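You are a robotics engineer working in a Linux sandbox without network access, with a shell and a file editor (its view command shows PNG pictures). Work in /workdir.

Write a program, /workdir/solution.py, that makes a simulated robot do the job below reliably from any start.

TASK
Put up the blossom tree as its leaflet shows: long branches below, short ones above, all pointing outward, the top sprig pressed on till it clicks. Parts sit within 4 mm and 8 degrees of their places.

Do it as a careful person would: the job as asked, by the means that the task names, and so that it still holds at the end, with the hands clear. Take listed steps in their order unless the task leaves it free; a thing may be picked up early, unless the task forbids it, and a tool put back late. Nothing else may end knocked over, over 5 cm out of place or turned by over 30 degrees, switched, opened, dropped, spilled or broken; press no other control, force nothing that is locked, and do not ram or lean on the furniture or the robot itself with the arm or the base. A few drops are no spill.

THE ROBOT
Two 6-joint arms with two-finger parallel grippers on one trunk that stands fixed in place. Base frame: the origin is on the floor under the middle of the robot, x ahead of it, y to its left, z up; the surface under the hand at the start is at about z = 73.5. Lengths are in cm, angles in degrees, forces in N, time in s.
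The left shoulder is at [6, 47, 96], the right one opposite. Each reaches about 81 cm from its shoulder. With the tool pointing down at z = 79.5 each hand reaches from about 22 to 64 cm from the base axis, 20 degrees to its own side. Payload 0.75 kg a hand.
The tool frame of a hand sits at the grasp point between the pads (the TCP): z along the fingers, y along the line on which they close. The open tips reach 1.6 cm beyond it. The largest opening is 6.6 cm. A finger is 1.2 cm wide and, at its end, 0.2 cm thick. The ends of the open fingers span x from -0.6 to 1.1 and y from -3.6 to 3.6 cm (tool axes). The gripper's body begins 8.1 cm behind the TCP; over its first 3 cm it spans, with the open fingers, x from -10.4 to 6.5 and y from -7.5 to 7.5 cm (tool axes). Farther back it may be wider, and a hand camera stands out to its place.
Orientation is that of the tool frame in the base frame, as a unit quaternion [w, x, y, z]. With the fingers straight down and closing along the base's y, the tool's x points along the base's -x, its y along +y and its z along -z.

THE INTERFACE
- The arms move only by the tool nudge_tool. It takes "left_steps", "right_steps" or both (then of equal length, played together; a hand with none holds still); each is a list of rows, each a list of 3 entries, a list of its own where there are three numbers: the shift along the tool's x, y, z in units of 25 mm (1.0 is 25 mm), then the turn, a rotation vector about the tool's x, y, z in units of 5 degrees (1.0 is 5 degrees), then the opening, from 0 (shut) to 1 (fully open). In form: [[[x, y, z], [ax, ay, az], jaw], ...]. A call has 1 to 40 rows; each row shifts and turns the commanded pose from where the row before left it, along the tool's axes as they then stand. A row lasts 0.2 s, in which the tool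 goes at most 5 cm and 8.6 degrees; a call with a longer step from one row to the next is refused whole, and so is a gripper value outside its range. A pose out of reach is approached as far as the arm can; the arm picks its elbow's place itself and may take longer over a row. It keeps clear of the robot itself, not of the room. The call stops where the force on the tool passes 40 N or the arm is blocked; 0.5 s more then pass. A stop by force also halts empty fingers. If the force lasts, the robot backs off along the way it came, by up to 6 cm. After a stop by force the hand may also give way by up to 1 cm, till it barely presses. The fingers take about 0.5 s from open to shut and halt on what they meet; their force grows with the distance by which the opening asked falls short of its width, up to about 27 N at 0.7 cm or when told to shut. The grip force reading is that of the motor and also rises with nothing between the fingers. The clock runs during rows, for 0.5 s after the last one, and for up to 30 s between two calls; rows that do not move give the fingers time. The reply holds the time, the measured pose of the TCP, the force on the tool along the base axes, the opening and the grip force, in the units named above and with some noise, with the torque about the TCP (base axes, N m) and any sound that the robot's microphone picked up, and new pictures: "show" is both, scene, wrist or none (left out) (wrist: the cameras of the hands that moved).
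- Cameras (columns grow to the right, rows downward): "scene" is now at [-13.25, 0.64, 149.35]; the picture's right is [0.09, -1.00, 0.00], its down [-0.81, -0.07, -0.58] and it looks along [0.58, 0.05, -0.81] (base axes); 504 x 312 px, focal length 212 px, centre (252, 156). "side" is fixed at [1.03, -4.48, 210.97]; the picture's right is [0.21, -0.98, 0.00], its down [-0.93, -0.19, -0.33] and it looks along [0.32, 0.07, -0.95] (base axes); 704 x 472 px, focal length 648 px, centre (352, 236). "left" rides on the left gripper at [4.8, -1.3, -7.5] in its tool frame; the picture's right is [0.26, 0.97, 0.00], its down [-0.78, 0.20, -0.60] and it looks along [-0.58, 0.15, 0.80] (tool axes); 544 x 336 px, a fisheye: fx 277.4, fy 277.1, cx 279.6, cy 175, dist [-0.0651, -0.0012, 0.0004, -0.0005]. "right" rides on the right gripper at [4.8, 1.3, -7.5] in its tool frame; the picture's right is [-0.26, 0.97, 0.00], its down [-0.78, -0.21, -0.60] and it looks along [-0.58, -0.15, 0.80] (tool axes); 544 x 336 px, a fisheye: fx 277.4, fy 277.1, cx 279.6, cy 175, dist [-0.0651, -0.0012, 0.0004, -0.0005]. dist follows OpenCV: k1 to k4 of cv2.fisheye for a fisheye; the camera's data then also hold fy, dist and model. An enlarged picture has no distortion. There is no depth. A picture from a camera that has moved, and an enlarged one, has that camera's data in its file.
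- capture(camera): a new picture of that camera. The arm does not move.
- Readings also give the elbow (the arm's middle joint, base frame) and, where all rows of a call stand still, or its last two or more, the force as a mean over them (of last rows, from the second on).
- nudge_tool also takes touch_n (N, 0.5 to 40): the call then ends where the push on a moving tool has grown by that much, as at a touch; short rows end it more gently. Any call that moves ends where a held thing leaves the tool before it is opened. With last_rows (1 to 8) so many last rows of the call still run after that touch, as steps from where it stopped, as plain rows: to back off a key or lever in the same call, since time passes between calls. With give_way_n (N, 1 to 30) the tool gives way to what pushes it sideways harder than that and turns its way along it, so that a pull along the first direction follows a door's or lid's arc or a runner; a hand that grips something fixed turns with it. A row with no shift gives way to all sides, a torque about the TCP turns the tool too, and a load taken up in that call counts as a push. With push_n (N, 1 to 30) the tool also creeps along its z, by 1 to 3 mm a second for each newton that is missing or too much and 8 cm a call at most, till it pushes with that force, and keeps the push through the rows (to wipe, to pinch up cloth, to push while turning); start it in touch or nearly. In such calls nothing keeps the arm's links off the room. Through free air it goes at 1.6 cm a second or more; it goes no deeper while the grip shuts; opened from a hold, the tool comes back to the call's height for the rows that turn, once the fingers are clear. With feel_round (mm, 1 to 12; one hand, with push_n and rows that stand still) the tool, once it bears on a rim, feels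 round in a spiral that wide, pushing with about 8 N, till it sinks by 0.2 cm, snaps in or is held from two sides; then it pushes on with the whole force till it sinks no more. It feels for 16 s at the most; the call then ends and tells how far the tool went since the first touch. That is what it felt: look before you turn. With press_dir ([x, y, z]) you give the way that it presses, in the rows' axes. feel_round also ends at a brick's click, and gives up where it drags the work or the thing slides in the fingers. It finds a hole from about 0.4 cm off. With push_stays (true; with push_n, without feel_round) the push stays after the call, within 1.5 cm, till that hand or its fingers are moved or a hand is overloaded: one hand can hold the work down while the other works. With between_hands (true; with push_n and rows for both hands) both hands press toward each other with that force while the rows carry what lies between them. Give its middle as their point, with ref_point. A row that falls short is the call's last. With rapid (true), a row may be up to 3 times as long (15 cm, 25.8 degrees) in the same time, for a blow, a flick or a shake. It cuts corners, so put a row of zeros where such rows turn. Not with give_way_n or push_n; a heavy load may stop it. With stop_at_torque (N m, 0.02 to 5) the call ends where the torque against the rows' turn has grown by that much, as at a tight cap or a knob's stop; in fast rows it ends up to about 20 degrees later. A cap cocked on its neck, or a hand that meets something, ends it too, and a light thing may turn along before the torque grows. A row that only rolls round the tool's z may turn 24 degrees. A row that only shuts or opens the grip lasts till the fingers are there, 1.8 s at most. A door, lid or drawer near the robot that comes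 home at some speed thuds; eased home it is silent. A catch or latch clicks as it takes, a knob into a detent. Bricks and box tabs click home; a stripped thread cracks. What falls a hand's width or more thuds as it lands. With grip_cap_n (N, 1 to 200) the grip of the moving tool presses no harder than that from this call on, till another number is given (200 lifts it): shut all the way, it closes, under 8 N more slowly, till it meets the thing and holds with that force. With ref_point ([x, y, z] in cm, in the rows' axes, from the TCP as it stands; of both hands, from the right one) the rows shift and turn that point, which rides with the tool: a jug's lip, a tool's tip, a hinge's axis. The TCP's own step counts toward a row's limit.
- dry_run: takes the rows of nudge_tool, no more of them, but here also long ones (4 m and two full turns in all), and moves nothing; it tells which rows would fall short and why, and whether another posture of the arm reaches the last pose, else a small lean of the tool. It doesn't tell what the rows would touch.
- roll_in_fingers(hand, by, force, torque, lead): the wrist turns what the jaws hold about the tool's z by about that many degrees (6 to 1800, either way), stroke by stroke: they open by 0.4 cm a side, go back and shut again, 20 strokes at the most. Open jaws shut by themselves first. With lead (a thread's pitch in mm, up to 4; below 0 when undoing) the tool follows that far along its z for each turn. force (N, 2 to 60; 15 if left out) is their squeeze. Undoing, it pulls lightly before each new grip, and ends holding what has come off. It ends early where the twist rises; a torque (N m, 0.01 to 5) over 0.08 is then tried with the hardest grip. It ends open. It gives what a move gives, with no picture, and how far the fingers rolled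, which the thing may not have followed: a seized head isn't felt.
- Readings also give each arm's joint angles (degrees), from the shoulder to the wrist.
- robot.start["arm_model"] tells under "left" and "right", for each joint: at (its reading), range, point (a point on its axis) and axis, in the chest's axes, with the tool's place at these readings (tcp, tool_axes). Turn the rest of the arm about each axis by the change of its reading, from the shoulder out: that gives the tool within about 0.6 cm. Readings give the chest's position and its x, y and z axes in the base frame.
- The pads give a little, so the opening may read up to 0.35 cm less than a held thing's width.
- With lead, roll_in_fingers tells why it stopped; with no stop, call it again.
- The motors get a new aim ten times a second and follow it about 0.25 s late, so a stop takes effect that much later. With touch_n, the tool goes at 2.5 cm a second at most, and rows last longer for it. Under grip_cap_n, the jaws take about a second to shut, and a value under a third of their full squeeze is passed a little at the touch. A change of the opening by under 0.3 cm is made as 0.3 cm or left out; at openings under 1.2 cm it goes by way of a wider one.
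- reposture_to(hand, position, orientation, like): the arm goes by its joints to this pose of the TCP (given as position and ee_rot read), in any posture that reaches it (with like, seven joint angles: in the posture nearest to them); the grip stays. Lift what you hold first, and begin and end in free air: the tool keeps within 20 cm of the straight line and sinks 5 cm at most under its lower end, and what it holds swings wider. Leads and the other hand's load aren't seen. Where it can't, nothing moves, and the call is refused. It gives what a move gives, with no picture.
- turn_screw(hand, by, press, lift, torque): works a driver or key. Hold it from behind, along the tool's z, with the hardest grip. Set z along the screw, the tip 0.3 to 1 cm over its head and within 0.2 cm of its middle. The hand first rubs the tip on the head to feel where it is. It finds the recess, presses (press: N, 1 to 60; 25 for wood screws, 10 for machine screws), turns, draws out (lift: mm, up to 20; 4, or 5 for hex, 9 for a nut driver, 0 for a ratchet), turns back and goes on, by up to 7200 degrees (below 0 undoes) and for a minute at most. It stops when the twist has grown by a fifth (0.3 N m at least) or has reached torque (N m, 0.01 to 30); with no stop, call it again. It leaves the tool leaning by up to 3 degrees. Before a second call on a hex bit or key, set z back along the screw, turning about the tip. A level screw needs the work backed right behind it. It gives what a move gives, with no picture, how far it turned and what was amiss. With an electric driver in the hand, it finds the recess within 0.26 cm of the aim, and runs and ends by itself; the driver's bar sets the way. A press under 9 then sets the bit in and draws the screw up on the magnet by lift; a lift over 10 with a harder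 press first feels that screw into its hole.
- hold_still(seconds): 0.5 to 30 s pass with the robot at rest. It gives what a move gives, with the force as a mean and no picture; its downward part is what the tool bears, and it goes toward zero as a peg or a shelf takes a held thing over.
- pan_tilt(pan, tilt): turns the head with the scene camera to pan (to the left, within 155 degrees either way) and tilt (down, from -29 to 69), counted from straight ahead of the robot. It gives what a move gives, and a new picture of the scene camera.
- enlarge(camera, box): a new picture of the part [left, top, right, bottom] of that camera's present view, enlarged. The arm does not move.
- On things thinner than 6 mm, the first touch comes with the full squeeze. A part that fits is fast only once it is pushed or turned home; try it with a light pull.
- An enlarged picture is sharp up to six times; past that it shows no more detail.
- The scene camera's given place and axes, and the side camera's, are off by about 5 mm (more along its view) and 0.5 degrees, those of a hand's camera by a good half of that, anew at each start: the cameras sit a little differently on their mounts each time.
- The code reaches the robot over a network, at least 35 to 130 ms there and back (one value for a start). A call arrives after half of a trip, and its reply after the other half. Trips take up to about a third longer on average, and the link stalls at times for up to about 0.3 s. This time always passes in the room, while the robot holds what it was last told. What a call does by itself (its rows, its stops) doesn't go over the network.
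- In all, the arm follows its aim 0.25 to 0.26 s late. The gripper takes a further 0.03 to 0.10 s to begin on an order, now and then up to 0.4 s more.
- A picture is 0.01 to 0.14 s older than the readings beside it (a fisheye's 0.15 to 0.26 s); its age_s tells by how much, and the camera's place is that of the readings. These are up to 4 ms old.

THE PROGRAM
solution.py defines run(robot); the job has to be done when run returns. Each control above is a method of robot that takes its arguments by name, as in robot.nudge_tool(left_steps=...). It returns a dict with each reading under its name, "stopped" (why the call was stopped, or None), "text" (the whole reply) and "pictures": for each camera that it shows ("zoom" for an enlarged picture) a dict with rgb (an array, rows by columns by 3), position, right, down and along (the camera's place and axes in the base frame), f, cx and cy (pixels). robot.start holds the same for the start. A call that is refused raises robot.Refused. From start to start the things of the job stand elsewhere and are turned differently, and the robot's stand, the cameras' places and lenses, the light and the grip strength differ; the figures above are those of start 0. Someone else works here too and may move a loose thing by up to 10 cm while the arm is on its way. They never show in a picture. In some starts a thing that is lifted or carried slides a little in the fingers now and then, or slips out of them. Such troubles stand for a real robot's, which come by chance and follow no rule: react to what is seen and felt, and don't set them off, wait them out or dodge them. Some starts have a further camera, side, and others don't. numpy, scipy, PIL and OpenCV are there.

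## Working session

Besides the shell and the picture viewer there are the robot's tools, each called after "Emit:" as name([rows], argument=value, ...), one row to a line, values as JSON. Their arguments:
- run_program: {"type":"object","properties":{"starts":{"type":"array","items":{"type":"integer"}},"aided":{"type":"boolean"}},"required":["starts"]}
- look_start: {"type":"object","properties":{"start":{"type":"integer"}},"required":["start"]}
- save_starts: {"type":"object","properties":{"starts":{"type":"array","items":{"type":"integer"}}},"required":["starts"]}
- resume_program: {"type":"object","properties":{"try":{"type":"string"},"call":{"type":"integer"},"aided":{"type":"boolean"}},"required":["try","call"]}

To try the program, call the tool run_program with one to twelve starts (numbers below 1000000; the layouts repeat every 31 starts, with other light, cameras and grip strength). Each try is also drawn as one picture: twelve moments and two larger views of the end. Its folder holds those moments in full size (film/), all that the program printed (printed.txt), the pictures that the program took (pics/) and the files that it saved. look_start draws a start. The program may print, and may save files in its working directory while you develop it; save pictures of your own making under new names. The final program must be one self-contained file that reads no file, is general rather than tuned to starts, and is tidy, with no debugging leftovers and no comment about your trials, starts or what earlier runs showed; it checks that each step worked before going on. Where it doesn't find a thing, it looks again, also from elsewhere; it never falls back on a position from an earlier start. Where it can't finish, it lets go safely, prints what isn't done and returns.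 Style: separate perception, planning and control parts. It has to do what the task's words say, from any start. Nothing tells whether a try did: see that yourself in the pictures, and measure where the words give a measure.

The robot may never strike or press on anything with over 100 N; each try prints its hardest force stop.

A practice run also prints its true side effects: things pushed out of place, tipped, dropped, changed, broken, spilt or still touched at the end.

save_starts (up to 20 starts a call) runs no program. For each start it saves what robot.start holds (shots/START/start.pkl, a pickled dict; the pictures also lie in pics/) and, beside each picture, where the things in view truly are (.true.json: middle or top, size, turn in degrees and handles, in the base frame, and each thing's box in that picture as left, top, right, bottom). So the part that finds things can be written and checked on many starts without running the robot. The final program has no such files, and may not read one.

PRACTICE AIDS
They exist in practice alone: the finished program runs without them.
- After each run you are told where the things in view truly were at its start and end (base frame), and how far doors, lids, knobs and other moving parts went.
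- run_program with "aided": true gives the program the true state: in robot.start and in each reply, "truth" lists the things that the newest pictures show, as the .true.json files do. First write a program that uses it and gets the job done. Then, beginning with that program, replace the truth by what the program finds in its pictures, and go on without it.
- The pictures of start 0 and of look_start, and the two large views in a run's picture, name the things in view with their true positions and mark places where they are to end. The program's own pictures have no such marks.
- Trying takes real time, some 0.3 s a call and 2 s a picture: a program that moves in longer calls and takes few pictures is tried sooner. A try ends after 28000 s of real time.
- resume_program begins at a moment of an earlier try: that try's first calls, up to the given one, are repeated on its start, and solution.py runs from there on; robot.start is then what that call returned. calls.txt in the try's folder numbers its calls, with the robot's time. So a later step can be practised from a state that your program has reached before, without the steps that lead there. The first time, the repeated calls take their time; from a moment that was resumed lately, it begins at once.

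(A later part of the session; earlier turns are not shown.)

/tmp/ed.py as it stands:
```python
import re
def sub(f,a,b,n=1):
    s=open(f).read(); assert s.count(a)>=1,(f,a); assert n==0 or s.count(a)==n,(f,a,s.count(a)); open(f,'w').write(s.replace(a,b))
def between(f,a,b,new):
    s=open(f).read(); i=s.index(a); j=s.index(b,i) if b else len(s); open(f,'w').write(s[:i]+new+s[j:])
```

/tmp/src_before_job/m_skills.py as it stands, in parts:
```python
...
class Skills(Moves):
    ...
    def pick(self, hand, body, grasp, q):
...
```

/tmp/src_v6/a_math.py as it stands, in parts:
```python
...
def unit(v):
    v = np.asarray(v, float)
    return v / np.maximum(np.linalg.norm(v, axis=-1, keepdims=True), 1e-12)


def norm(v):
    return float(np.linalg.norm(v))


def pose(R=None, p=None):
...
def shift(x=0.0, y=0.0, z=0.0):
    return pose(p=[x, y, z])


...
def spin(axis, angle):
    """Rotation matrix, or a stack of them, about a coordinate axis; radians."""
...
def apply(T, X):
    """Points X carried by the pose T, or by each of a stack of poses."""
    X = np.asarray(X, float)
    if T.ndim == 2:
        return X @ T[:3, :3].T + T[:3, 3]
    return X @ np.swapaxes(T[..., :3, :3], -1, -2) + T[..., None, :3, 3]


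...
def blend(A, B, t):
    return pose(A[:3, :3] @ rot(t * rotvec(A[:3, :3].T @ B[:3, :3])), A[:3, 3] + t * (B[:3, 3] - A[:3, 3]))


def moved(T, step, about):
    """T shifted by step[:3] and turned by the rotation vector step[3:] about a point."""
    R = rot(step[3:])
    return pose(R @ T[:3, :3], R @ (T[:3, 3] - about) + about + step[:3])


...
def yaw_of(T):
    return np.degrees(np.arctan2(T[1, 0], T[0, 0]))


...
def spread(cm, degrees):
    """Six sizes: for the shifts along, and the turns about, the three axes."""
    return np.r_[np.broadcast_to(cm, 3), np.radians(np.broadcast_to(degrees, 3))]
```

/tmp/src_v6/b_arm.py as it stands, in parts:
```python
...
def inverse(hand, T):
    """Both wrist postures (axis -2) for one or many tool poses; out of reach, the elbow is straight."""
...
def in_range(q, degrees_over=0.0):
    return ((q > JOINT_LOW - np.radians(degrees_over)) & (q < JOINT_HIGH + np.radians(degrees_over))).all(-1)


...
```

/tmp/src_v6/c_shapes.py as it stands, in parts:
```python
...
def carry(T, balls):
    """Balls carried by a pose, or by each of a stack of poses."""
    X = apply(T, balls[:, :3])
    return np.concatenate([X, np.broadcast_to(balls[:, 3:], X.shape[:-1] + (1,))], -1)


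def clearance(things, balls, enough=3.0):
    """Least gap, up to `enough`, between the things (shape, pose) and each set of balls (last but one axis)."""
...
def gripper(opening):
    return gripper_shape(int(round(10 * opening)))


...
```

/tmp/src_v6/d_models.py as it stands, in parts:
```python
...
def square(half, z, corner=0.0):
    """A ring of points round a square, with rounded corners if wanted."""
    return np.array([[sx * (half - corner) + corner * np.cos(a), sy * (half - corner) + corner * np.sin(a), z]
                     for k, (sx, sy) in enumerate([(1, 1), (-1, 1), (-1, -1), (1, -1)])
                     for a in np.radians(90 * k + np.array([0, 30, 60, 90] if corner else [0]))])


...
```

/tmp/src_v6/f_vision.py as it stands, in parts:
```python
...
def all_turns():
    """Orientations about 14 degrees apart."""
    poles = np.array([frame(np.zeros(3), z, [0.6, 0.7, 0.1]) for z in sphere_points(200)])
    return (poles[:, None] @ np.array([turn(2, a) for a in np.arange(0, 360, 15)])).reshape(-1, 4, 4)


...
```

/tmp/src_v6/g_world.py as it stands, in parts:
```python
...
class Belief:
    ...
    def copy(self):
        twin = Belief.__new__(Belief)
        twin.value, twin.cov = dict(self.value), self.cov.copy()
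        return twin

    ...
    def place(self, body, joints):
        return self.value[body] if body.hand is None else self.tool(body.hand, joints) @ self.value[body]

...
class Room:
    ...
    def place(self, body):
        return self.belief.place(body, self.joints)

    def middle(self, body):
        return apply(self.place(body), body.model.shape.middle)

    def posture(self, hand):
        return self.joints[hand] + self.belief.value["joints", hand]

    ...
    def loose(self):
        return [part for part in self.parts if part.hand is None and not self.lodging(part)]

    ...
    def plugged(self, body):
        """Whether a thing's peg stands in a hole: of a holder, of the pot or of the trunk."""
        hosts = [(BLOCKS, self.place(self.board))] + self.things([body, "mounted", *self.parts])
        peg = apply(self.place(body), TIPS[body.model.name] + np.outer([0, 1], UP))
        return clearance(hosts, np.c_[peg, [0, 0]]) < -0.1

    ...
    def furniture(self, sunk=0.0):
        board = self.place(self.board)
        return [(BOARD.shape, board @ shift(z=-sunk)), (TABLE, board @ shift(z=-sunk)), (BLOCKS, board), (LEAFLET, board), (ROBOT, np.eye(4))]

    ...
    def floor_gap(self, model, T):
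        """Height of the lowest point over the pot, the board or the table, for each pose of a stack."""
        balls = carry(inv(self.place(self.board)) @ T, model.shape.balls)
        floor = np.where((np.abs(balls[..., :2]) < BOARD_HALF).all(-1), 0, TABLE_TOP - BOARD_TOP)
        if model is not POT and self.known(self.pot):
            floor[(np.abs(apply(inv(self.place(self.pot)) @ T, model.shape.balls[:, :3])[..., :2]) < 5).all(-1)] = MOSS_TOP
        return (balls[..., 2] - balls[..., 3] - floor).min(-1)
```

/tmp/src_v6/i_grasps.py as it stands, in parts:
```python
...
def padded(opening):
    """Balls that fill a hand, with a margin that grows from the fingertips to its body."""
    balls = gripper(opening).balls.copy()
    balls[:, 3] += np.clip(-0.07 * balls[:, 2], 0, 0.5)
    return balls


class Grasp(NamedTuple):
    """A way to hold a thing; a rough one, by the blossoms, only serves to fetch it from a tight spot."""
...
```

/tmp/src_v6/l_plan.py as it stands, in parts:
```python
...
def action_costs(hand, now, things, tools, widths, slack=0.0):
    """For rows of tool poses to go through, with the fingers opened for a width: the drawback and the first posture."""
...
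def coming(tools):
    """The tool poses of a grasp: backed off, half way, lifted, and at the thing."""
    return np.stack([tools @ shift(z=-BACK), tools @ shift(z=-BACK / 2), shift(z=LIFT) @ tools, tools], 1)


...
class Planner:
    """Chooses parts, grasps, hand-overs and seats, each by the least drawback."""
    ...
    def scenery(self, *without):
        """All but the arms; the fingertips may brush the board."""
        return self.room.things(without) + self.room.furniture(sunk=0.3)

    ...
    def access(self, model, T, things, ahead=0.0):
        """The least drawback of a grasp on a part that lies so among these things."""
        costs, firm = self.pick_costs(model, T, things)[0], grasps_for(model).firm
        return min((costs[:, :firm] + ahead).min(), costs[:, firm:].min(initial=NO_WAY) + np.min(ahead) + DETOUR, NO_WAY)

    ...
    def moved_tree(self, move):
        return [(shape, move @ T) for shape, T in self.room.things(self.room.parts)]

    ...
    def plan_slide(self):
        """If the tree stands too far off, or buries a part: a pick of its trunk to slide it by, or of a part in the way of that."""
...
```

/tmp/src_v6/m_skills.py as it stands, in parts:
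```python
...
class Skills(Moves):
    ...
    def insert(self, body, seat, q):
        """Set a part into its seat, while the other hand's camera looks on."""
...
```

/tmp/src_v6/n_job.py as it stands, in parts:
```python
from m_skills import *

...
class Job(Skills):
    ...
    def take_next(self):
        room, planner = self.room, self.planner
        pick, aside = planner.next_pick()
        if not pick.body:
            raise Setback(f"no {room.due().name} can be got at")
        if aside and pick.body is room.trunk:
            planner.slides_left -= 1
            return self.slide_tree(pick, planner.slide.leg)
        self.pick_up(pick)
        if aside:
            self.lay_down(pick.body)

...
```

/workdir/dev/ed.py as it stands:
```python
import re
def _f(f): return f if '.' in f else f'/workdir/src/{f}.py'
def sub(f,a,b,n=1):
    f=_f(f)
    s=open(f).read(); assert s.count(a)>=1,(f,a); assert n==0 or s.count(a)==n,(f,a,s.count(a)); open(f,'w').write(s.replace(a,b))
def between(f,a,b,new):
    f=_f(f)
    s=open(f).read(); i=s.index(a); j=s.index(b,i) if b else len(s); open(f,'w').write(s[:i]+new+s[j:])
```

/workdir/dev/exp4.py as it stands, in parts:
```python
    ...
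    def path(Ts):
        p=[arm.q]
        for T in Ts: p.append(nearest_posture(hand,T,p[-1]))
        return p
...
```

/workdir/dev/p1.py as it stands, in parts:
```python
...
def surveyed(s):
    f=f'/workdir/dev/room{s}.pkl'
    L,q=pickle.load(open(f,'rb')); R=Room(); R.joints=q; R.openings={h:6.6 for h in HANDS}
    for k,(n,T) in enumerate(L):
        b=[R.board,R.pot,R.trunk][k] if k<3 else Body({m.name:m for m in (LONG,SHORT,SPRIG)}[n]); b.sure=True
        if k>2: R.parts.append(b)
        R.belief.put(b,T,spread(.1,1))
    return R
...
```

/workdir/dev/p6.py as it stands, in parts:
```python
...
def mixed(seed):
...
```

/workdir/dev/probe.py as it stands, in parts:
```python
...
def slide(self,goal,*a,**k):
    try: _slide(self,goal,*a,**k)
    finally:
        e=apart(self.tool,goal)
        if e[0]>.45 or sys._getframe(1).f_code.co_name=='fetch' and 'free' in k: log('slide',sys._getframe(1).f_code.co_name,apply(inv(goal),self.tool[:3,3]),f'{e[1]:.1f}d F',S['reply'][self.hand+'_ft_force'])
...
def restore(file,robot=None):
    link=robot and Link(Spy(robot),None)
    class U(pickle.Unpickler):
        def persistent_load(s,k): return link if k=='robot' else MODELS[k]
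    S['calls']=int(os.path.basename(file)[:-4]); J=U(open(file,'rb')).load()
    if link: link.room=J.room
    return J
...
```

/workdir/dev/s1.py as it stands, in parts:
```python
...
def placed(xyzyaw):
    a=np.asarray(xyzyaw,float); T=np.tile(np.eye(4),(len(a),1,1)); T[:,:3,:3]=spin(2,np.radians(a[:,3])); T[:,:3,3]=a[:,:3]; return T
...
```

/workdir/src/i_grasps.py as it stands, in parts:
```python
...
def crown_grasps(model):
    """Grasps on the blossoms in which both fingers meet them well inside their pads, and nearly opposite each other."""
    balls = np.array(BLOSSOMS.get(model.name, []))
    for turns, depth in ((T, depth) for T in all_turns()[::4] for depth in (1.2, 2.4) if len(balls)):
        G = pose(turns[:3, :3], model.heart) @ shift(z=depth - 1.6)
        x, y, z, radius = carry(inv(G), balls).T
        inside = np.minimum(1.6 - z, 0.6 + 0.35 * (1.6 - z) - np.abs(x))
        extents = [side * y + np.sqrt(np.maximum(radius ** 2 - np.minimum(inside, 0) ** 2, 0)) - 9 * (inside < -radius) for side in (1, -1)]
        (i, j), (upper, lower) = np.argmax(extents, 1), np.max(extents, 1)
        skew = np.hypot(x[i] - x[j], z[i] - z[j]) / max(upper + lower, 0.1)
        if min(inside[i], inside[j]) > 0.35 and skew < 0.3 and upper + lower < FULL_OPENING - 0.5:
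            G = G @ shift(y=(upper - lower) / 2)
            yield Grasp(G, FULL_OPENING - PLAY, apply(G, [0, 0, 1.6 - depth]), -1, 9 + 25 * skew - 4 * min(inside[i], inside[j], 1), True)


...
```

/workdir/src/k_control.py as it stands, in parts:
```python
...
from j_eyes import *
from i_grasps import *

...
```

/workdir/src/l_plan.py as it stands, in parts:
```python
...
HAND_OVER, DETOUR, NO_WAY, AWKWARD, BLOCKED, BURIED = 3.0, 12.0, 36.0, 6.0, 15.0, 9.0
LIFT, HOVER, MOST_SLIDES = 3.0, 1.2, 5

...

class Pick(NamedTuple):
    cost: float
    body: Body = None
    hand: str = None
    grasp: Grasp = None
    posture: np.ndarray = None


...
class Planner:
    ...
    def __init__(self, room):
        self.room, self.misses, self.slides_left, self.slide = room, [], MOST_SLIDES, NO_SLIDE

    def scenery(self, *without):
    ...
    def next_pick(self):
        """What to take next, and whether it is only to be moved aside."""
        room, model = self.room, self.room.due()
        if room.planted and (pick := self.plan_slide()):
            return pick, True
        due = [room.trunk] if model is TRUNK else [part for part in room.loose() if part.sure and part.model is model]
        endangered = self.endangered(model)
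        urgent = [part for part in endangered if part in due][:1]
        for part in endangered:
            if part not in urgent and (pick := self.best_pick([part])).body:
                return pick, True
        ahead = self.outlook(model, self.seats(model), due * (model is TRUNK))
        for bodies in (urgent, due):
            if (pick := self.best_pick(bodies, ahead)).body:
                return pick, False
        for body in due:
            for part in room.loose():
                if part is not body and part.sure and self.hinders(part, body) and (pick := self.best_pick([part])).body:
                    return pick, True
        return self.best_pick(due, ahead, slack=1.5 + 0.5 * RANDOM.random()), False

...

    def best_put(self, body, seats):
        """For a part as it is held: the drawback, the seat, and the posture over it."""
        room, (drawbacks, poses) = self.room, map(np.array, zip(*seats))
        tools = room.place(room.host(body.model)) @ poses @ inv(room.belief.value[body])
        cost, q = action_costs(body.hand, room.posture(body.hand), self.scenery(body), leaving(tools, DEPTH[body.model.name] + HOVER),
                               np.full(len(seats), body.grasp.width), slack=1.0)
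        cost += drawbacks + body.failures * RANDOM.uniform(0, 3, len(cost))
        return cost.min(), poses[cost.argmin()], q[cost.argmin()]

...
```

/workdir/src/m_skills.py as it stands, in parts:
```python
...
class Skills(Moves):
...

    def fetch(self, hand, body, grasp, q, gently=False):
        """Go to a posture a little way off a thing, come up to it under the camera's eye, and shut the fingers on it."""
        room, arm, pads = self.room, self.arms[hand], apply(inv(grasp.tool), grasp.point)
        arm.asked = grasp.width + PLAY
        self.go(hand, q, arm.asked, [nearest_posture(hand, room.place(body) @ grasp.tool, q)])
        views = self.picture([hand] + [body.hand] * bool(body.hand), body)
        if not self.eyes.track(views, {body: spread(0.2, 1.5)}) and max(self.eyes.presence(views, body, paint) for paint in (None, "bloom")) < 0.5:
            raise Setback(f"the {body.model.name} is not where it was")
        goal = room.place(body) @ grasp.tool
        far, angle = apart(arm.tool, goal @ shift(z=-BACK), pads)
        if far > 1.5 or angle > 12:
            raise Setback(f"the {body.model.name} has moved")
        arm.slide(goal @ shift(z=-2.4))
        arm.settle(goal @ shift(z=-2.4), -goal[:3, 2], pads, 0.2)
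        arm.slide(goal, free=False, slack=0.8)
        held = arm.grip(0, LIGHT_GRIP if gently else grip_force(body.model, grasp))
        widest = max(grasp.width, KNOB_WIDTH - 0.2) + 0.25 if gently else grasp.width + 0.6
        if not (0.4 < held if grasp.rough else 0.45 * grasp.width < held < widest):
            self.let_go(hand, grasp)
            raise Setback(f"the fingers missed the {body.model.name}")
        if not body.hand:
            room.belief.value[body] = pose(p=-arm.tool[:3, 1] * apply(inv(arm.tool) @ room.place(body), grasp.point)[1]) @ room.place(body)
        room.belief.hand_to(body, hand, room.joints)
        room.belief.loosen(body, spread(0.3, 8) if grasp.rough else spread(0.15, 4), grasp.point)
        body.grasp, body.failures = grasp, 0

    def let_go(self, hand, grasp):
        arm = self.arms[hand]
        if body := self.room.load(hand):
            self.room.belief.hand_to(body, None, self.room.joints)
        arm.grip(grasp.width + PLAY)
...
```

```bash
cd /workdir && cat src/g_world.py | sed -n 130,279p; cat dev/probe.py | head -120
```

```text
    def trace(self, pairs, guesses, reaches=(0.2, 0.12, 0.08)):
        """Fit outlines for pairs of (view, body, test of what hides it), starting from guessed poses of the bodies.

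        Returns the new belief, and for each pair the lengths of edge matched and open to view."""
        new = self.copy()
        views = list(dict.fromkeys(pair[0] for pair in pairs))
        for view in views:
            new.put(view, np.eye(4), SHOT_SLACK)
        prior, total = np.linalg.inv(new.cov), np.zeros(len(new.cov))
        for reach in (None, *reaches):
            marks = [reach and view.edges(body.form, inv(new.camera(view)) @ new.place(body, view.joints), reach, hides) for view, body, hides in pairs]
            for _ in range(3):
                H, g, lengths = prior.copy(), prior @ total, []
                for (view, body, _), mark in zip(pairs, marks):
                    camera, T = new.camera(view), new.place(body, view.joints)
                    if reach:
                        h, slope, length = edge_terms(view, camera, T, body.model, mark, reach)
                        lengths.append(length)
                    else:
                        goal, middle = camera @ inv(self.camera(view)) @ guesses[body], body.model.shape.middle
                        h = np.diag(spread(0.02, 0.2) ** -2)
                        slope = h @ np.r_[apply(T, middle) - apply(goal, middle), rotvec(T[:3, :3] @ goal[:3, :3].T)]
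                    A = new.sway(view, body)
                    H, g = H + A.T @ h @ A, g + A.T @ slope
                step = -np.linalg.solve(H, g)
                new.nudge(step)
                total += step
        new.cov = np.linalg.inv(H)
        for view in views:
            new.drop(view)
        return new, np.array(lengths)


class Room:
    """All that is known: the belief, the things, how far the tree is built, and the arms' latest readings."""

    def __init__(self):
        self.belief, self.joints, self.openings = Belief(), {}, {}
        self.board, self.pot, self.trunk = Body(BOARD), Body(POT), Body(TRUNK)
        self.parts, self.mounted, self.planted, self.clicked = [], {}, False, False

    def known(self, body):
        return body in self.belief.value

    def place(self, body):
        return self.belief.place(body, self.joints)

    def middle(self, body):
        return apply(self.place(body), body.model.shape.middle)

    def posture(self, hand):
        return self.joints[hand] + self.belief.value["joints", hand]

    def tool(self, hand):
        return forward(hand, self.posture(hand))

    def load(self, hand):
        return next((body for body in [self.trunk] + self.parts if body.hand == hand), None)

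    def held(self):
        return self.load("left") or self.load("right")

    def loose(self):
        return [part for part in self.parts if part.hand is None and not self.lodging(part)]

    def host(self, model):
        return self.pot if model is TRUNK else self.trunk

    def due(self):
        """The kind of part that the leaflet asks for next; None once the tree stands."""
        return next((model for index, (model, _) in enumerate(PLACES) if index not in self.mounted), None) if self.planted else TRUNK

    def missing(self):
        """The kinds of which fewer have been made out than the tree needs."""
        wanted = [model for index, (model, _) in enumerate(PLACES) if index not in self.mounted]
        lacking = {model for model in wanted if sum(part.sure and part.model is model for part in self.parts) < wanted.count(model)}
        return lacking | {body.model for body in (self.pot, self.trunk) if not self.known(body)}

    def free_seats(self, model):
        """The seats, by number, that are open to this kind of part, in its host's frame."""
        if model is TRUNK:
            return {} if self.planted else dict(enumerate(TRUNK_SEATS))
        return {index: seat for index, (kind, seat) in enumerate(PLACES) if self.planted and kind is model and index not in self.mounted}

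    def lodging(self, body):
        """The free seat in or just over which a thing has been let go, if any."""
        host = self.host(body.model)
        if body.hand is None and self.known(body) and self.known(host):
            T = inv(self.place(host)) @ self.place(body)
            for index, seat in self.free_seats(body.model).items():
                seat = seat @ turn(2, yaw_of(T) * (body.model is SPRIG))
                offset = apply(inv(seat), T[:3, 3])
                if norm(offset[:2]) < 0.7 and -1 < offset[2] < DEPTH[body.model.name] + 2 and apart(T, seat)[1] < 15:
                    return Lodging(index, seat, offset[2])
        return None

    def book(self):
        """Count the things as done that are known to be home in their seats."""
        for body in [self.trunk] + [part for part in self.parts if part.sure]:
            at = self.lodging(body)
            if at and at.height < HOME and body is self.trunk:
                self.planted = True
            elif at and at.height < HOME and (self.clicked or body.model is not SPRIG):
                self.mounted[at.index] = at.seat
                self.forget(body)

    def plugged(self, body):
        """Whether a thing's peg stands in a hole: of a holder, of the pot or of the trunk."""
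        hosts = [(BLOCKS, self.place(self.board))] + self.things([body, "mounted", *self.parts])
        peg = apply(self.place(body), TIPS[body.model.name] + np.outer([0, 1], UP))
        return clearance(hosts, np.c_[peg, [0, 0]]) < -0.1

    def add(self, model, T, sigma):
        self.parts.append(Body(model))
        self.belief.put(self.parts[-1], T, sigma)
        return self.parts[-1]

    def forget(self, body):
        if self.known(body):
            self.belief.drop(body)
        body.hand, body.sure, self.parts = None, False, [part for part in self.parts if part is not body]

    def things(self, without=(), joints=None):
        """Shapes and poses of the kit."""
        bodies = [body for body in [self.pot, self.trunk] + self.parts if self.known(body) and body not in without]
        things = [(body.model.shape, self.belief.place(body, joints or self.joints)) for body in bodies]
        if self.known(self.trunk) and "mounted" not in without:
            things += [(PLACES[index][0].shape, self.place(self.trunk) @ seat) for index, seat in self.mounted.items()]
        return things

    def furniture(self, sunk=0.0):
        board = self.place(self.board)
        return [(BOARD.shape, board @ shift(z=-sunk)), (TABLE, board @ shift(z=-sunk)), (BLOCKS, board), (LEAFLET, board), (ROBOT, np.eye(4))]

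    def hands(self, hands=HANDS, joints=None, openings=None):
        return [(gripper((openings or self.openings)[hand]), self.belief.tool(hand, joints or self.joints)) for hand in hands]

    def limbs(self, hands=HANDS):
        return self.hands(hands) + [(arm_shape(hand, self.posture(hand)), np.eye(4)) for hand in hands]

    def obstacles(self, hand, without=()):
        return self.things([self.load(hand), *without]) + self.furniture() + self.limbs([OTHER[hand]])

    def floor_gap(self, model, T):
        """Height of the lowest point over the pot, the board or the table, for each pose of a stack."""
        balls = carry(inv(self.place(self.board)) @ T, model.shape.balls)
        floor = np.where((np.abs(balls[..., :2]) < BOARD_HALF).all(-1), 0, TABLE_TOP - BOARD_TOP)
        if model is not POT and self.known(self.pot):
            floor[(np.abs(apply(inv(self.place(self.pot)) @ T, model.shape.balls[:, :3])[..., :2]) < 5).all(-1)] = MOSS_TOP
        return (balls[..., 2] - balls[..., 3] - floor).min(-1)
# instrumentation for practice runs: log file, overlays, checkpoints
import sys,os,time,pickle,io,traceback
import numpy as np, cv2
import n_job as K
from n_job import *
np.set_printoptions(precision=2,suppress=True,linewidth=200)
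CENTRE={'long':[5.3,0,2.35],'short':[2.95,-.3,2.2],'sprig':[0,0,3.6],'trunk':[0,0,8.35],'pot':[0,0,2.7]}
S=dict(calls=0,t=0,n=0,truth=None,lengths=None,depth=0,reply=None)
def log(*a):
    with open('log.txt','a') as f: print(f"[{S['calls']} {S['t']:.0f}s]"+' '*S['depth'],*a,file=f)
class Spy:
    def __init__(s,robot): s._r=robot; s.start=robot.start; s.Refused=robot.Refused
    def __getattr__(s,name):
        def call(**k):
            try: r=getattr(s._r,name)(**k)
            except s.Refused as e: S['calls']+=1; log('!! refused',name,e); raise
            S['calls']+=1; S['t']=r.get('time_s',S['t'])
            if r.get('truth'): S['truth']=r['truth']['things'] if isinstance(r['truth'],dict) else r['truth']
            if 'time_s' in r and name!='enlarge': S['reply']=r
            odd=[l for l in r['text'].splitlines() if l.startswith('heard')]
            if r['stopped'] or any('heard' in l for l in odd): log('!!',name,r['stopped'],' | '.join(odd)[:300])
            return r
        return call
def draw(v,T,model,im=None,col=(255,0,255)):
    if im is None: im=v.smooth[:,:,::-1].astype(np.uint8).copy()
    X=model.outline(inv(T)[:3,3],3/v.scale)[0]; Y=apply(T,X); Y=Y[Y[:,2]>3]
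    for u in v.pixel(Y): cv2.circle(im,(int(round(u[0])),int(round(u[1]))),0,col,-1)
    return im
def overlay(room,views,bodies,good,tag,poses=None):
    ims=[]
    for v in views:
        im=v.smooth[:,:,::-1].astype(np.uint8).copy()
        for b in bodies:
            if room.known(b): draw(v,inv(room.belief.camera(v))@room.belief.place(b,v.joints),b.model,im,(255,0,255) if b in good else (255,255,0))
        ims.append(im if len(views)==1 and v.camera=='scene' else cv2.resize(im,(int(im.shape[1]*440/im.shape[0]),440),interpolation=cv2.INTER_AREA))
    if ims: os.makedirs('ov',exist_ok=True); cv2.imwrite(f"ov/{S['calls']:04d}_{tag}.jpg",np.hstack(ims),[cv2.IMWRITE_JPEG_QUALITY,88])
def versus(body,T):
    if not S['truth']: return ''
    c=apply(T,CENTRE[body.model.name]); ts=[t for t in S['truth'] if body.model.name in t['name']]
    if not ts: return ''
    t=min(ts,key=lambda t:norm(c-t['centre'])); return f"truth d{c-t['centre']} tilt {tilt_of(T):.1f}|{t['tilt']} yaw {yaw_of(T):.1f}|{t['yaw']}"
_trace=Belief.trace
def trace(self,pairs,guesses,*a):
    out=_trace(self,pairs,guesses,*a)
    if S['lengths'] is None: S['lengths']=' '.join(f"{p[0].camera[0]}:{p[1].model.name[:2]} {l[0]:.0f}/{l[1]:.0f}" for p,l in zip(pairs,out[1]))
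    return out
Belief.trace=trace
_vinit=View.__init__
def vinit(self,*a): _vinit(self,*a); self.args=a
View.__init__=vinit
def frozen(eyes,*a):
    f=io.BytesIO(); P(f).dump((eyes.room,a)); return f.getvalue()
def dump(state,views,tag):
    if S.get('offline'): return
    os.makedirs('dump',exist_ok=True)
    pickle.dump((state,[({**v.args[0],'rgb':cv2.imencode('.png',v.args[0]['rgb'])[1]},*v.args[1:]) for v in views]),open(f"dump/{S['calls']:04d}_{tag}.pkl",'wb'))
def undump(file):
    class U(pickle.Unpickler):
        def persistent_load(s,k): return MODELS[k]
    state,views=pickle.load(open(file,'rb')); room,a=U(io.BytesIO(state)).load(); E=Eyes.__new__(Eyes); E.room=room; S['offline']=True
    return E,[View({**v[0],'rgb':cv2.imdecode(v[0]['rgb'],1)},*v[1:]) for v in views],a
_observe=Eyes.observe
def observe(self,views,*bodies):
    R=self.room; before=[R.place(b) for b in bodies]; S['lengths']=None; state=frozen(self,*bodies); out=_observe(self,views,*bodies)
    if len(out)<len(bodies) and not S.get('quiet'): dump(state,views,'lost')
    if not S.get('quiet'):
        log('obs',S['lengths'],'->',' '.join(f"{b.model.name} {apart(R.place(b),T,b.model.shape.middle)[0]:.2f}cm {apart(R.place(b),T)[1]:.1f}d {versus(b,R.place(b))}" if b in out else f'{b.model.name} LOST' for b,T in zip(bodies,before)))
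        overlay(R,views,bodies,out,'_'.join(b.model.name for b in bodies))
    return out
Eyes.observe=observe
_find=Eyes.find_parts
def find_parts(self,views,*a,**k):
    R=self.room; old=[b for b in R.parts if b.sure]; dump(frozen(self,*a),views,'parts'); S['quiet']=True; _find(self,views,*a,**k); S['quiet']=False; new=[b for b in R.parts if b not in old or not b.sure]
    log('parts',' '.join(f"{b.model.name[:2]}{R.middle(b).round().astype(int)[:2]}/{tilt_of(R.place(b)):.0f}{'' if b.sure else '?'}" for b in (new if not a else [b for b in new if norm(R.middle(b)-a[0])<10])),f'sure {sum(b.sure for b in R.parts)} of {len(R.parts)}')
    overlay(R,views,R.parts+([] if a else [R.pot,R.trunk]),[b for b in R.parts if b.sure],'parts')
Eyes.find_parts=find_parts
def short(a):
    if isinstance(a,Body): return a.model.name
    if isinstance(a,Model): return a.name
    if isinstance(a,Grasp): return f'site{a.site}'+'R'*a.rough
    if isinstance(a,Pick): return f'{short(a.body)} {a.hand} {short(a.grasp)} cost {a.cost:.1f}'
    if isinstance(a,set): return str([m.name for m in a])
    if isinstance(a,np.ndarray): return str(np.degrees(a).round().astype(int)) if a.shape==(6,) else ''
    return f'{a:.1f}' if isinstance(a,float) else str(a) if isinstance(a,(str,int,np.integer)) else ''
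def traced(cls,*names):
    for name in names:
        def wrap_(f,name=name):
            def g(self,*a,**k):
                log(name,*[short(x) for x in a]); S['depth']+=1
                try: return f(self,*a,**k)
                finally: S['depth']-=1
            return g
        if hasattr(cls,name): setattr(cls,name,wrap_(getattr(cls,name)))
_settle=Arm.settle
def settle(self,goal,away,point,*a,**k):
    e=apart(self.tool,goal,point); n=S['calls']; _settle(self,goal,away,point,*a,**k); f=apart(self.tool,goal,point); log(f"settle {e[0]:.2f} {e[1]:.1f}d -> {f[0]:.2f} {f[1]:.1f}d in {S['calls']-n}")
Arm.settle=settle
_slide=Arm.slide
def slide(self,goal,*a,**k):
    try: _slide(self,goal,*a,**k)
    finally:
        e=apart(self.tool,goal)
        if e[0]>.45 or sys._getframe(1).f_code.co_name=='fetch' and 'free' in k: log('slide',sys._getframe(1).f_code.co_name,apply(inv(goal),self.tool[:3,3]),f'{e[1]:.1f}d F',S['reply'][self.hand+'_ft_force'])
Arm.slide=slide
_grip=Arm.grip
def grip(self,opening,*a,**k):
    out=_grip(self,opening,*a,**k)
    if opening==0: log('shut',self.hand,out,S['reply'][self.hand+'_gripper_force'])
    return out
Arm.grip=grip
_compare=Skills.compare
def compare(self,body,seat):
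    out=_compare(self,body,seat); R=self.room; d=inv(R.place(R.host(body.model))@seat)@R.place(body)
    log('offset',self.offset(body,seat),np.degrees(rotvec(d[:3,:3])).round(1),'F',body.hand and S['reply'][body.hand+'_ft_force']); return out
Skills.compare=compare
_follow=Arm.follow
def follow(self,*a,**k):
    _follow(self,*a,**k)
    if k.get('force'): log('press',k['force'][1][2],'F',S['reply'][self.hand+'_ft_force'],self.tool[:3,3])
Arm.follow=follow
```

```bash
cd /workdir && grep -n -A8 "def all_turns" src/*.py && sed -n 120,200p dev/probe.py && cat > /tmp/e2.py <<'EOF'
import sys; sys.path.insert(0,'/workdir/dev')
from ed import *
sub('i_grasps','''    """Grasps on the blossoms in which both fingers meet them well inside their pads, and nearly opposite each other."""
    balls = np.array(BLOSSOMS.get(model.name, []))
''','''    """Grasps on a branch's blossoms in which both fingers meet them well inside their pads, and nearly opposite each other."""
    balls = np.array(BLOSSOMS[model.name] if model in (LONG, SHORT) else [])
''')
sub('l_plan','LIFT, HOVER, MOST_SLIDES = 3.0, 1.2, 5','LIFT, HOVER, POKE, MOST_SLIDES, MOST_POKES = 3.0, 1.2, 4.0, 5, 12')
sub('l_plan','''class Pick(NamedTuple):
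    cost: float
    body: Body = None
    hand: str = None
    grasp: Grasp = None
    posture: np.ndarray = None
''','''def pushed(model, T, point, stroke):
    """Where a lying part ends when this point of it is pushed along a level stroke."""
    balls = carry(T, model.shape.balls)
    levers, weights = np.r_[balls[:, :3], [point]] * [1, 1, 0], balls[:, 3] ** 2
    levers -= np.average(levers[:-1], 0, weights)
    squares = np.square(levers).sum(1)
    return moved(T, np.r_[stroke, np.cross(levers[-1], stroke) / (np.average(squares[:-1], 0, weights) + squares[-1])], point)


class Pick(NamedTuple):
    """A way to get at a thing; with a stroke, the fingers don't grip it but push it, to where it is expected to end."""
    cost: float
    body: Body = None
    hand: str = None
    grasp: Grasp = None
    posture: np.ndarray = None
    stroke: np.ndarray = None
    end: np.ndarray = None
''')
sub('l_plan','''        self.room, self.misses, self.slides_left, self.slide = room, [], MOST_SLIDES, NO_SLIDE
''','''        self.room, self.misses, self.slide, self.slides_left, self.pokes_left = room, [], NO_SLIDE, MOST_SLIDES, MOST_POKES
''')
sub('l_plan','''        if room.planted and (pick := self.plan_slide()):
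            return pick, True
''','''        if pick := room.planted and self.plan_slide() or self.plan_poke():
            return pick, True
''')
sub('l_plan','''    def best_put(self, body, seats):
''','''    def strokes(self, body, count=5000):
        """Ways to set the fingertips down beside a lying part and draw them through it, easiest first."""
        room, T, others = self.room, self.room.place(body), self.scenery(body)
        balls, tools = carry(T, body.model.shape.balls), RANDOM.choice(all_turns()[all_turns()[:, 2, 2] < -0.5], count)
        floor, fingers = (balls[:, 2] - balls[:, 3]).min() - room.floor_gap(body.model, T[None])[0], carry(tools, gripper(PLAY).balls)
        targets = RANDOM.choice(balls[balls[:, 2] < balls[:, 2].min() + 1.2], count)
        headings, runs = spin(2, RANDOM.uniform(0, 2 * np.pi, count))[..., 0], targets[:, 3:] + RANDOM.uniform(1, 4, (count, 1))
        tools[:, :3, 3] = targets[:, :3] - runs * headings - 1.6 * tools[:, :3, 2]
        tools[:, 2, 3] = floor + 0.45 - (fingers[..., 2] - fingers[..., 3]).min(-1)
        strokes, swept, picks = (runs + POKE - 1) * headings, np.stack([tools] * 4 + [tools @ shift(z=-BACK)], 1), []
        swept[:, :, :3, 3] += np.array([0, 0.33, 0.67, 1, 1])[:, None] * strokes[:, None]
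        for hand in HANDS:
            (come, q), (sweep, _) = (action_costs(hand, room.posture(hand), things, poses, np.zeros(count), 0.5)
                                     for things, poses in ((self.scenery(), coming(tools)), (others, swept)))
            picks += [Pick(come[k] + sweep[k], body, hand, Grasp(inv(T) @ tools[k], 0.0, apply(inv(T) @ tools[k], UP)), q[k], strokes[k],
                           pushed(body.model, T, targets[k, :3], POKE * headings[k])) for k in np.flatnonzero(np.isfinite(come + sweep))]
        return sorted(picks, key=lambda pick: pick.cost)

    def plan_poke(self):
        """If a part lies where it can't be gripped: a push that leaves it better placed."""
        room, fixed = self.room, self.moved_tree(np.eye(4)) + self.room.furniture(sunk=0.3)
        for part in room.loose() if self.pokes_left else ():
            model, T, others = part.model, room.place(part), room.things([part]) + room.furniture()[2:]
            if not part.sure or room.plugged(part) or self.access(model, T, fixed) < NO_WAY:
                continue

            def plight(end):
                gaps = clearance(others, carry(np.array([T, blend(T, end, 0.5), end]), model.shape.balls))
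                far = min(norm(end[:3, 3] - shoulder) for shoulder in SHOULDER.values())
                beyond = np.abs(apply(inv(room.place(room.board)) @ end, model.shape.middle)[:2]) - BOARD_HALF
                return max(far - 55, 0) + 2 * max(beyond.max() + 5, 0) - gaps[2] + NO_WAY * (gaps.min() < min(gaps[0], 0) - 0.2)

            picks = sorted((pick._replace(cost=0.3 * pick.cost + plight(pick.end)) for pick in self.strokes(part)[:600]), key=lambda pick: pick.cost)
            picks = [pick._replace(cost=pick.cost + 0.5 * self.access(model, pick.end, fixed)) for pick in picks[:40]]
            if picks and (best := min(picks, key=lambda pick: pick.cost)).cost < plight(T) + 0.5 * NO_WAY:
                return best
        return None

    def best_put(self, body, seats):
''')
sub('m_skills','''    def fetch(self, hand, body, grasp, q, gently=False):
        """Go to a posture a little way off a thing, come up to it under the camera's eye, and shut the fingers on it."""
''','''    def come_up(self, hand, body, grasp, q):
        """Go to a posture a little way off a thing, and come up to it under the camera's eye."""
''')
sub('m_skills','''        arm.slide(goal, free=False, slack=0.8)
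        held =''','''        arm.slide(goal, free=False, slack=0.8)

    def poke(self, pick):
        """Push a lying part along with the fingertips; where it really ends has to be seen afterwards."""
        arm, body = self.arms[pick.hand], pick.body
        body.sure = False
        self.come_up(pick.hand, body, pick.grasp, pick.posture)
        arm.slide(pose(p=pick.stroke) @ arm.tool, 0.4, free=False, slack=2.0)
        self.room.belief.put(body, pick.end, spread([2, 2, 0.3], [10, 10, 25]))
        arm.slide(arm.tool @ shift(z=-BACK), 1.0, free=False, slack=2.0)

    def fetch(self, hand, body, grasp, q, gently=False):
        """Come up to a thing and shut the fingers on it."""
        room, arm = self.room, self.arms[hand]
        self.come_up(hand, body, grasp, q)
        held =''')
sub('n_job','''        if aside and pick.body is room.trunk:
''','''        if pick.stroke is not None:
            planner.pokes_left -= 1
            return self.poke(pick)
        if aside and pick.body is room.trunk:
''')
EOF
dev/py /tmp/e2.py; sed -i "s/sys._getframe(1).f_code.co_name=='fetch'/sys._getframe(1).f_code.co_name=='come_up'/" dev/probe.py
```

```text
src/f_vision.py:235:def all_turns():
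src/f_vision.py-236-    """Orientations about 14 degrees apart."""
src/f_vision.py-237-    poles = np.array([frame(np.zeros(3), z, [0.6, 0.7, 0.1]) for z in sphere_points(200)])
src/f_vision.py-238-    return (poles[:, None] @ np.array([turn(2, a) for a in np.arange(0, 360, 15)])).reshape(-1, 4, 4)
src/f_vision.py-239-
src/f_vision.py-240-
src/f_vision.py-241-def patches(shots, paint, X, size, count):
src/f_vision.py-242-    """The points, among X, round which the shots show most of a paint."""
src/f_vision.py-243-    share = np.ones(len(X))
Arm.follow=follow
_init=Setback.__init__
def init(self,*a): _init(self,*a); log('SETBACK',*a)
Setback.__init__=init
for _n in ('best_put','takes','seats','endangered'):
    def _w(f,n=_n):
        def g(self,*a,**k):
            t=time.process_time(); o=f(self,*a,**k)
            if n!='endangered' or o: log(n,f'{o[0]:.1f}' if n=='best_put' else f'{o.min():.1f}' if n=='takes' else [(b.model.name,self.room.middle(b).round()) for b in o] if n=='endangered' else np.array([x[0] for x in o])[:4])
            return o
        return g
    setattr(Planner,_n,_w(getattr(Planner,_n)))
MODELS={m.name:m for m in (POT,TRUNK,SPRIG,BOARD,LONG,SHORT)}
class P(pickle.Pickler):
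    def persistent_id(s,o): return o.name if isinstance(o,Model) else 'robot' if type(o) is Link else None
def save(job,tag=''):
    job.eyes.lenses={c:{**l,'rgb':np.zeros(l['rgb'].shape[:2]+(0,))} for c,l in job.eyes.lenses.items()}
    os.makedirs('ck',exist_ok=True); P(open(f"ck/{S['calls']}.pkl",'wb')).dump(job)
def restore(file,robot=None):
    link=robot and Link(Spy(robot),None)
    class U(pickle.Unpickler):
        def persistent_load(s,k): return link if k=='robot' else MODELS[k]
    S['calls']=int(os.path.basename(file)[:-4]); J=U(open(file,'rb')).load()
    if link: link.room=J.room
    return J
_command=Arm.command
def command(self,aims,pace=1.0,rest=0,**k):
    b=(self.aim.copy(),self.read.copy(),self.extra.copy(),S['t'])
    try: return _command(self,aims,pace,rest,**k)
    finally:
        F=S['reply'][self.hand+'_ft_force']
        if norm(F)>16: log('force',self.hand,F,sys._getframe(2).f_code.co_name)
        with open('cmds.pkl','ab') as f: pickle.dump(dict(hand=self.hand,aims=np.array(aims),aim0=b[0],read0=b[1],extra=b[2],t0=b[3],read=self.read.copy(),t=S['t'],call=S['calls'],rest=rest,by=sys._getframe(1).f_code.co_name,force=F),f)
Arm.command=command
_anchor=Arm.anchor
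def anchor(self): log('anchor',self.hand,np.degrees(self.extra)); _anchor(self)
Arm.anchor=anchor
traced(Moves,'park','retreat'); traced(Skills,'pick_up','measure','hand_over','insert','lay_down','fix','enter','draw_out','push_in','slide_tree','revisit'); traced(Job,'survey','inspect','search','stand_clear')
_advance=Job.advance
def advance(self): save(self); log('---- step',short(self.room.due()),f'cpu {time.process_time():.0f}'); _advance(self)
Job.advance=advance
def main(robot,resume=None,prepare=None):
    t0=time.time(); J=restore(resume,robot) if resume else Job(Spy(robot))
    try:
        if not resume: J.swing_aside()
        if prepare: prepare(J)
        J.work(); print('DONE')
    except (Impasse,Setback) as e: print('Giving up',e); J.give_up()
    except Exception as e: log(traceback.format_exc()); print(repr(e))
    save(J); R=J.room
    print('off',' '.join('%.2f/%.1f'%(apart(T,PLACES[k][1])[0],tilt_of(T) if k==7 else apart(T,PLACES[k][1])[1]) for k,T in sorted(R.mounted.items())),'cpu',round(time.process_time()),'wall',round(time.time()-t0))
```

```bash
cd /workdir && sed -i "s/'slide_tree','revisit')/'slide_tree','revisit','poke'); Planner.pokes_left=12/" dev/probe.py && cat > dev/p10.py <<'EOF'
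from p6 import *
np.set_printoptions(precision=1,suppress=True)
def tryit(R):
    P=Planner(R)
    for _ in range(5):
        t=time.time(); p=P.plan_poke()
        if not p: print('  none',f'{time.time()-t:.0f}s'); break
        b=p.body; T=R.place(b); G=T@p.grasp.tool
        print(' ',b.model.name,R.middle(b),p.hand,'tip',apply(G,[0,0,1.6]),'z',G[:3,2],'stroke',p.stroke,'->',apply(p.end,b.model.shape.middle),f'turn {yaw_of(p.end@inv(T)):.0f} cost {p.cost:.1f} access {P.access(b.model,p.end,P.scenery(b)):.1f} {time.time()-t:.0f}s')
        R.belief.value[b]=p.end
if __name__=='__main__':
  for a in sys.argv[1:]:
    print(a); tryit(mixed(int(a)) if a.isdigit() else probe.restore(a).room)
EOF
grep -n "step sprig\|SETBACK\|parts" runs/026_start12/log.txt | tail -22 | cut -c1-110; dev/py dev/p10.py runs/029_start101/ck/465.pkl 4
```

```text
846:[1005 1554s] SETBACK no sprig can be got at
855:[1015 1560s]  parts  sure 1 of 1
856:[1015 1560s] ---- step sprig cpu 290
858:[1015 1560s] SETBACK no sprig can be got at
867:[1025 1565s]  parts  sure 1 of 1
868:[1025 1565s] ---- step sprig cpu 294
870:[1025 1565s] SETBACK no sprig can be got at
879:[1035 1570s]  parts  sure 1 of 1
880:[1035 1570s] ---- step sprig cpu 297
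882:[1035 1570s] SETBACK no sprig can be got at
891:[1045 1575s]  parts  sure 1 of 1
892:[1045 1575s] ---- step sprig cpu 300
894:[1045 1575s] SETBACK no sprig can be got at
903:[1058 1581s]  parts  sure 1 of 1
904:[1058 1581s] ---- step sprig cpu 304
906:[1058 1581s] SETBACK no sprig can be got at
915:[1068 1586s]  parts  sure 1 of 1
916:[1068 1586s] ---- step sprig cpu 307
918:[1068 1586s] SETBACK no sprig can be got at
927:[1078 1591s]  parts  sure 1 of 1
928:[1078 1591s] ---- step sprig cpu 310
930:[1078 1591s] SETBACK no sprig can be got at
runs/029_start101/ck/465.pkl
  sprig [ 54.4 -13.7  75.4] right tip [ 51.2 -16.5  75.4] z [ 0.3  0.6 -0.8] stroke [7.3 0.2 0. ] -> [ 57.  -15.   75.4] turn 41 cost 7.2 access 2.9 1s
  none 0s
4
  sprig [ 51.1 -14.9  75.7] right tip [ 52.2 -20.2  78.4] z [ 0.   0.9 -0.5] stroke [-3.7  4.5  0. ] -> [ 50.4 -12.9  75.7] turn -38 cost 1.1 access 2.0 3s
  none 0s
```

```bash
cd /workdir && cat > /tmp/e3.py <<'EOF'
import sys; sys.path.insert(0,'/workdir/dev')
from ed import *
sub('l_plan','''        floor, fingers = (balls[:, 2] - balls[:, 3]).min() - room.floor_gap(body.model, T[None])[0], carry(tools, gripper(PLAY).balls)
''','''        floor = (balls[:, 2] - balls[:, 3]).min() - room.floor_gap(body.model, T[None])[0]
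        fingers = carry(tools, gripper(PLAY).balls[gripper(PLAY).balls[:, 2] > 0])
''')
EOF
dev/py /tmp/e3.py; ls runs/026_start12/ck | sort -n | tail -32 | tr '\n' ' '; cat > /tmp/t.py <<'EOF'
import sys; sys.path.insert(0,'/workdir/dev')
from p10 import *
for R in (mixed(4),probe.restore('/workdir/runs/026_start12/ck/1078.pkl').room):
  P=Planner(R); print(R.middle(R.pot))
  for b in R.loose():
    if P.access(b.model,R.place(b),P.scenery(b))==NO_WAY:
        s=P.strokes(b); print(b.model.name,R.middle(b),R.place(b)[:3,2],len(s))
        for p in s[:6]: G=R.place(b)@p.grasp.tool; print('  ',p.hand,f'{p.cost:.1f}',apply(G,[0,0,1.6]),G[:3,2],p.stroke)
EOF
dev/py /tmp/t.py; dev/py dev/p10.py runs/029_start101/ck/465.pkl 4 runs/026_start12/ck/1078.pkl
```

```text
692.pkl 703.pkl 712.pkl 729.pkl 741.pkl 747.pkl 759.pkl 812.pkl 834.pkl 844.pkl 856.pkl 866.pkl 876.pkl 886.pkl 899.pkl 909.pkl 919.pkl 929.pkl 939.pkl 952.pkl 965.pkl 975.pkl 985.pkl 995.pkl 1005.pkl 1015.pkl 1025.pkl 1035.pkl 1045.pkl 1058.pkl 1068.pkl 1078.pkl [54.8  2.1 77.1]
long [66.6  0.8 76.2] [-0.6  0.6  0.6] 0
sprig [ 51.1 -14.9  75.7] [ 0.1  1.  -0. ] 30
   right 0.8 [ 50.4 -20.8  75.1] [-0.1  0.3 -0.9] [-0.1  5.7  0. ]
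   right 1.7 [ 50.5 -21.5  75.4] [ 0.3  0.6 -0.8] [0.4 6.3 0. ]
   right 1.7 [ 50.7 -20.9  75.1] [-0.1  0.3 -0.9] [0.6 7.2 0. ]
   right 1.7 [ 50.1 -20.7  75. ] [ 0.   0.1 -1. ] [1.6 5.4 0. ]
   right 1.7 [ 51.8 -19.8  75.3] [ 0.   0.5 -0.9] [-2.3  4.3  0. ]
   right 1.8 [ 49.7 -21.9  75.5] [ 0.3  0.6 -0.8] [2.2 6.6 0. ]
[48.9  0.8 77.2]
sprig [63.8 -1.5 75.4] [-0.2  1.  -0. ] 0
runs/029_start101/ck/465.pkl
  sprig [ 54.4 -13.7  75.4] right tip [ 51.2 -16.5  75.4] z [ 0.3  0.6 -0.8] stroke [7.3 0.2 0. ] -> [ 57.  -15.   75.4] turn 41 cost 7.2 access 2.9 1s
  none 0s
4
  sprig [ 51.1 -14.9  75.7] right tip [ 51.3 -19.6  75.3] z [ 0.   0.5 -0.9] stroke [-1.7  4.3  0. ] -> [ 50.9 -11.6  75.7] turn -24 cost 1.6 access 2.3 2s
  none 0s
runs/026_start12/ck/1078.pkl
  none 0s
```

```bash
cd /workdir && cat > /tmp/e4.py <<'EOF'
import sys; sys.path.insert(0,'/workdir/dev')
from ed import *
between('l_plan','    def strokes(self, body','    def plan_poke(self):','''    def strokes(self, body, count=40000):
        """Ways to set the fingertips down beside a lying part and draw them through it, easiest first."""
        room, T, tools = self.room, self.room.place(body), all_turns()[all_turns()[:, 2, 2] < -0.55]
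        balls, fingertips = carry(T, body.model.shape.balls), carry(tools, gripper(PLAY).balls[gripper(PLAY).balls[:, 2] > 0])
        floor = (balls[:, 2] - balls[:, 3]).min() - room.floor_gap(body.model, T[None])[0]
        tools[:, :3, 3] = -1.6 * tools[:, :3, 2]
        tools[:, 2, 3] = floor + 0.45 - (fingertips[..., 2] - fingertips[..., 3]).min(-1)
        tools, targets = RANDOM.choice(tools, count), RANDOM.choice(balls[balls[:, 2] < balls[:, 2].min() + 1.2], count)
        headings, runs = spin(2, RANDOM.uniform(0, 2 * np.pi, count))[..., 0], targets[:, 3:] + RANDOM.uniform(1, 4, (count, 1))
        tools[:, :2, 3] += (targets[:, :3] - runs * headings)[:, :2]
        strokes, picks = (runs + POKE - 1) * headings, []
        for hand in HANDS:
            rows = np.flatnonzero(in_range(inverse(hand, tools)).any(1))[:4000]
            swept = np.stack([tools[rows]] * 4 + [tools[rows] @ shift(z=-BACK)], 1)
            swept[:, :, :3, 3] += np.array([0, 0.33, 0.67, 1, 1])[:, None] * strokes[rows, None]
            (come, postures), (sweep, _) = (action_costs(hand, room.posture(hand), things, poses, np.zeros(len(rows)), 1.0)
                                            for things, poses in ((self.scenery(), coming(tools[rows])), (self.scenery(body), swept)))
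            picks += [Pick(cost, body, hand, Grasp(inv(T) @ tools[k], 0.0, apply(inv(T) @ tools[k], UP)), q, strokes[k],
                           pushed(body.model, T, targets[k, :3], POKE * headings[k]))
                      for k, cost, q in zip(rows, come + sweep, postures) if np.isfinite(cost)]
        return sorted(picks, key=lambda pick: pick.cost)

''')
EOF
cat dev/ed.py; dev/py /tmp/e4.py; grep -n "def plan_poke" src/l_plan.py; dev/py /tmp/t.py; dev/py dev/p10.py runs/029_start101/ck/465.pkl 4 runs/026_start12/ck/1078.pkl
```

```text
import re
def _f(f): return f if '.' in f else f'/workdir/src/{f}.py'
def sub(f,a,b,n=1):
    f=_f(f)
    s=open(f).read(); assert s.count(a)>=1,(f,a); assert n==0 or s.count(a)==n,(f,a,s.count(a)); open(f,'w').write(s.replace(a,b))
def between(f,a,b,new):
    f=_f(f)
    s=open(f).read(); i=s.index(a); j=s.index(b,i) if b else len(s); open(f,'w').write(s[:i]+new+s[j:])
284:    def plan_poke(self):
[54.8  2.1 77.1]
long [66.6  0.8 76.2] [-0.6  0.6  0.6] 0
sprig [ 51.1 -14.9  75.7] [ 0.1  1.  -0. ] 66
   right 1.4 [ 50.4 -21.2  75.1] [-0.2  0.1 -1. ] [-0.3  6.1  0. ]
   right 1.4 [ 50.7 -20.8  75.5] [ 0.3  0.6 -0.8] [0.  5.7 0. ]
   right 1.4 [ 50.2 -20.8  75.4] [ 0.3  0.6 -0.8] [1.5 5.6 0. ]
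   right 1.4 [ 49.4 -22.   75.3] [ 0.   0.5 -0.9] [1.7 6.9 0. ]
   right 1.4 [ 50.9 -20.6  75.2] [-0.1  0.3 -0.9] [0.1 6.1 0. ]
   right 1.7 [ 50.5 -22.3  75.5] [ 0.3  0.6 -0.8] [0.7 7.1 0. ]
[48.9  0.8 77.2]
sprig [63.8 -1.5 75.4] [-0.2  1.  -0. ] 0
runs/029_start101/ck/465.pkl
  sprig [ 54.4 -13.7  75.4] right tip [ 51.6 -17.1  75.4] z [-0.1  0.7 -0.7] stroke [6.9 1.2 0. ] -> [ 56.8 -14.5  75.4] turn 43 cost 8.0 access 3.6 1s
  none 0s
4
  sprig [ 51.1 -14.9  75.7] right tip [ 52.7 -21.4  75.2] z [-0.1  0.3 -0.9] stroke [-4.   5.8  0. ] -> [ 50.5 -12.6  75.7] turn -36 cost 1.5 access 2.0 3s
  none 0s
runs/026_start12/ck/1078.pkl
  none 0s
```

```bash
cd /workdir && cat > /tmp/t2.py <<'EOF'
import sys; sys.path.insert(0,'/workdir/dev')
from p10 import *
R=mixed(4); F=R.furniture(sunk=.3)
T0=all_turns()[all_turns()[:,2,2]<-.4]
for d in (62,66,68,70,72,74,76):
    tools=T0.copy(); ft=carry(tools,gripper(PLAY).balls[gripper(PLAY).balls[:,2]>0])
    tools[:,:3,3]=-1.6*tools[:,:3,2]; tools[:,2,3]=74.4+.45-(ft[...,2]-ft[...,3]).min(-1)
    tools[:,:2,3]+=SHOULDER['right'][:2]+d*unit([59,42.])
    ok=in_range(inverse('right',tools)).any(1)
    c=action_costs('right',R.posture('right'),F,coming(tools),np.zeros(len(tools)),1.0)[0]
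    g=clearance(F,carry(tools,padded(PLAY)))
    print(d,ok.sum(),(ok&(g>0)).sum(),np.isfinite(c).sum(),tools[np.isfinite(c)][:3,:3,2].tolist() and tools[np.isfinite(c)][:,2,2].max().round(2))
EOF
dev/py /tmp/t2.py
```

```text
62 500 279 278 -0.54
66 334 187 186 -0.54
68 286 141 144 -0.54
70 201 99 95 -0.54
72 120 50 50 -0.5
74 24 1 0 []
76 0 0 0 []
```

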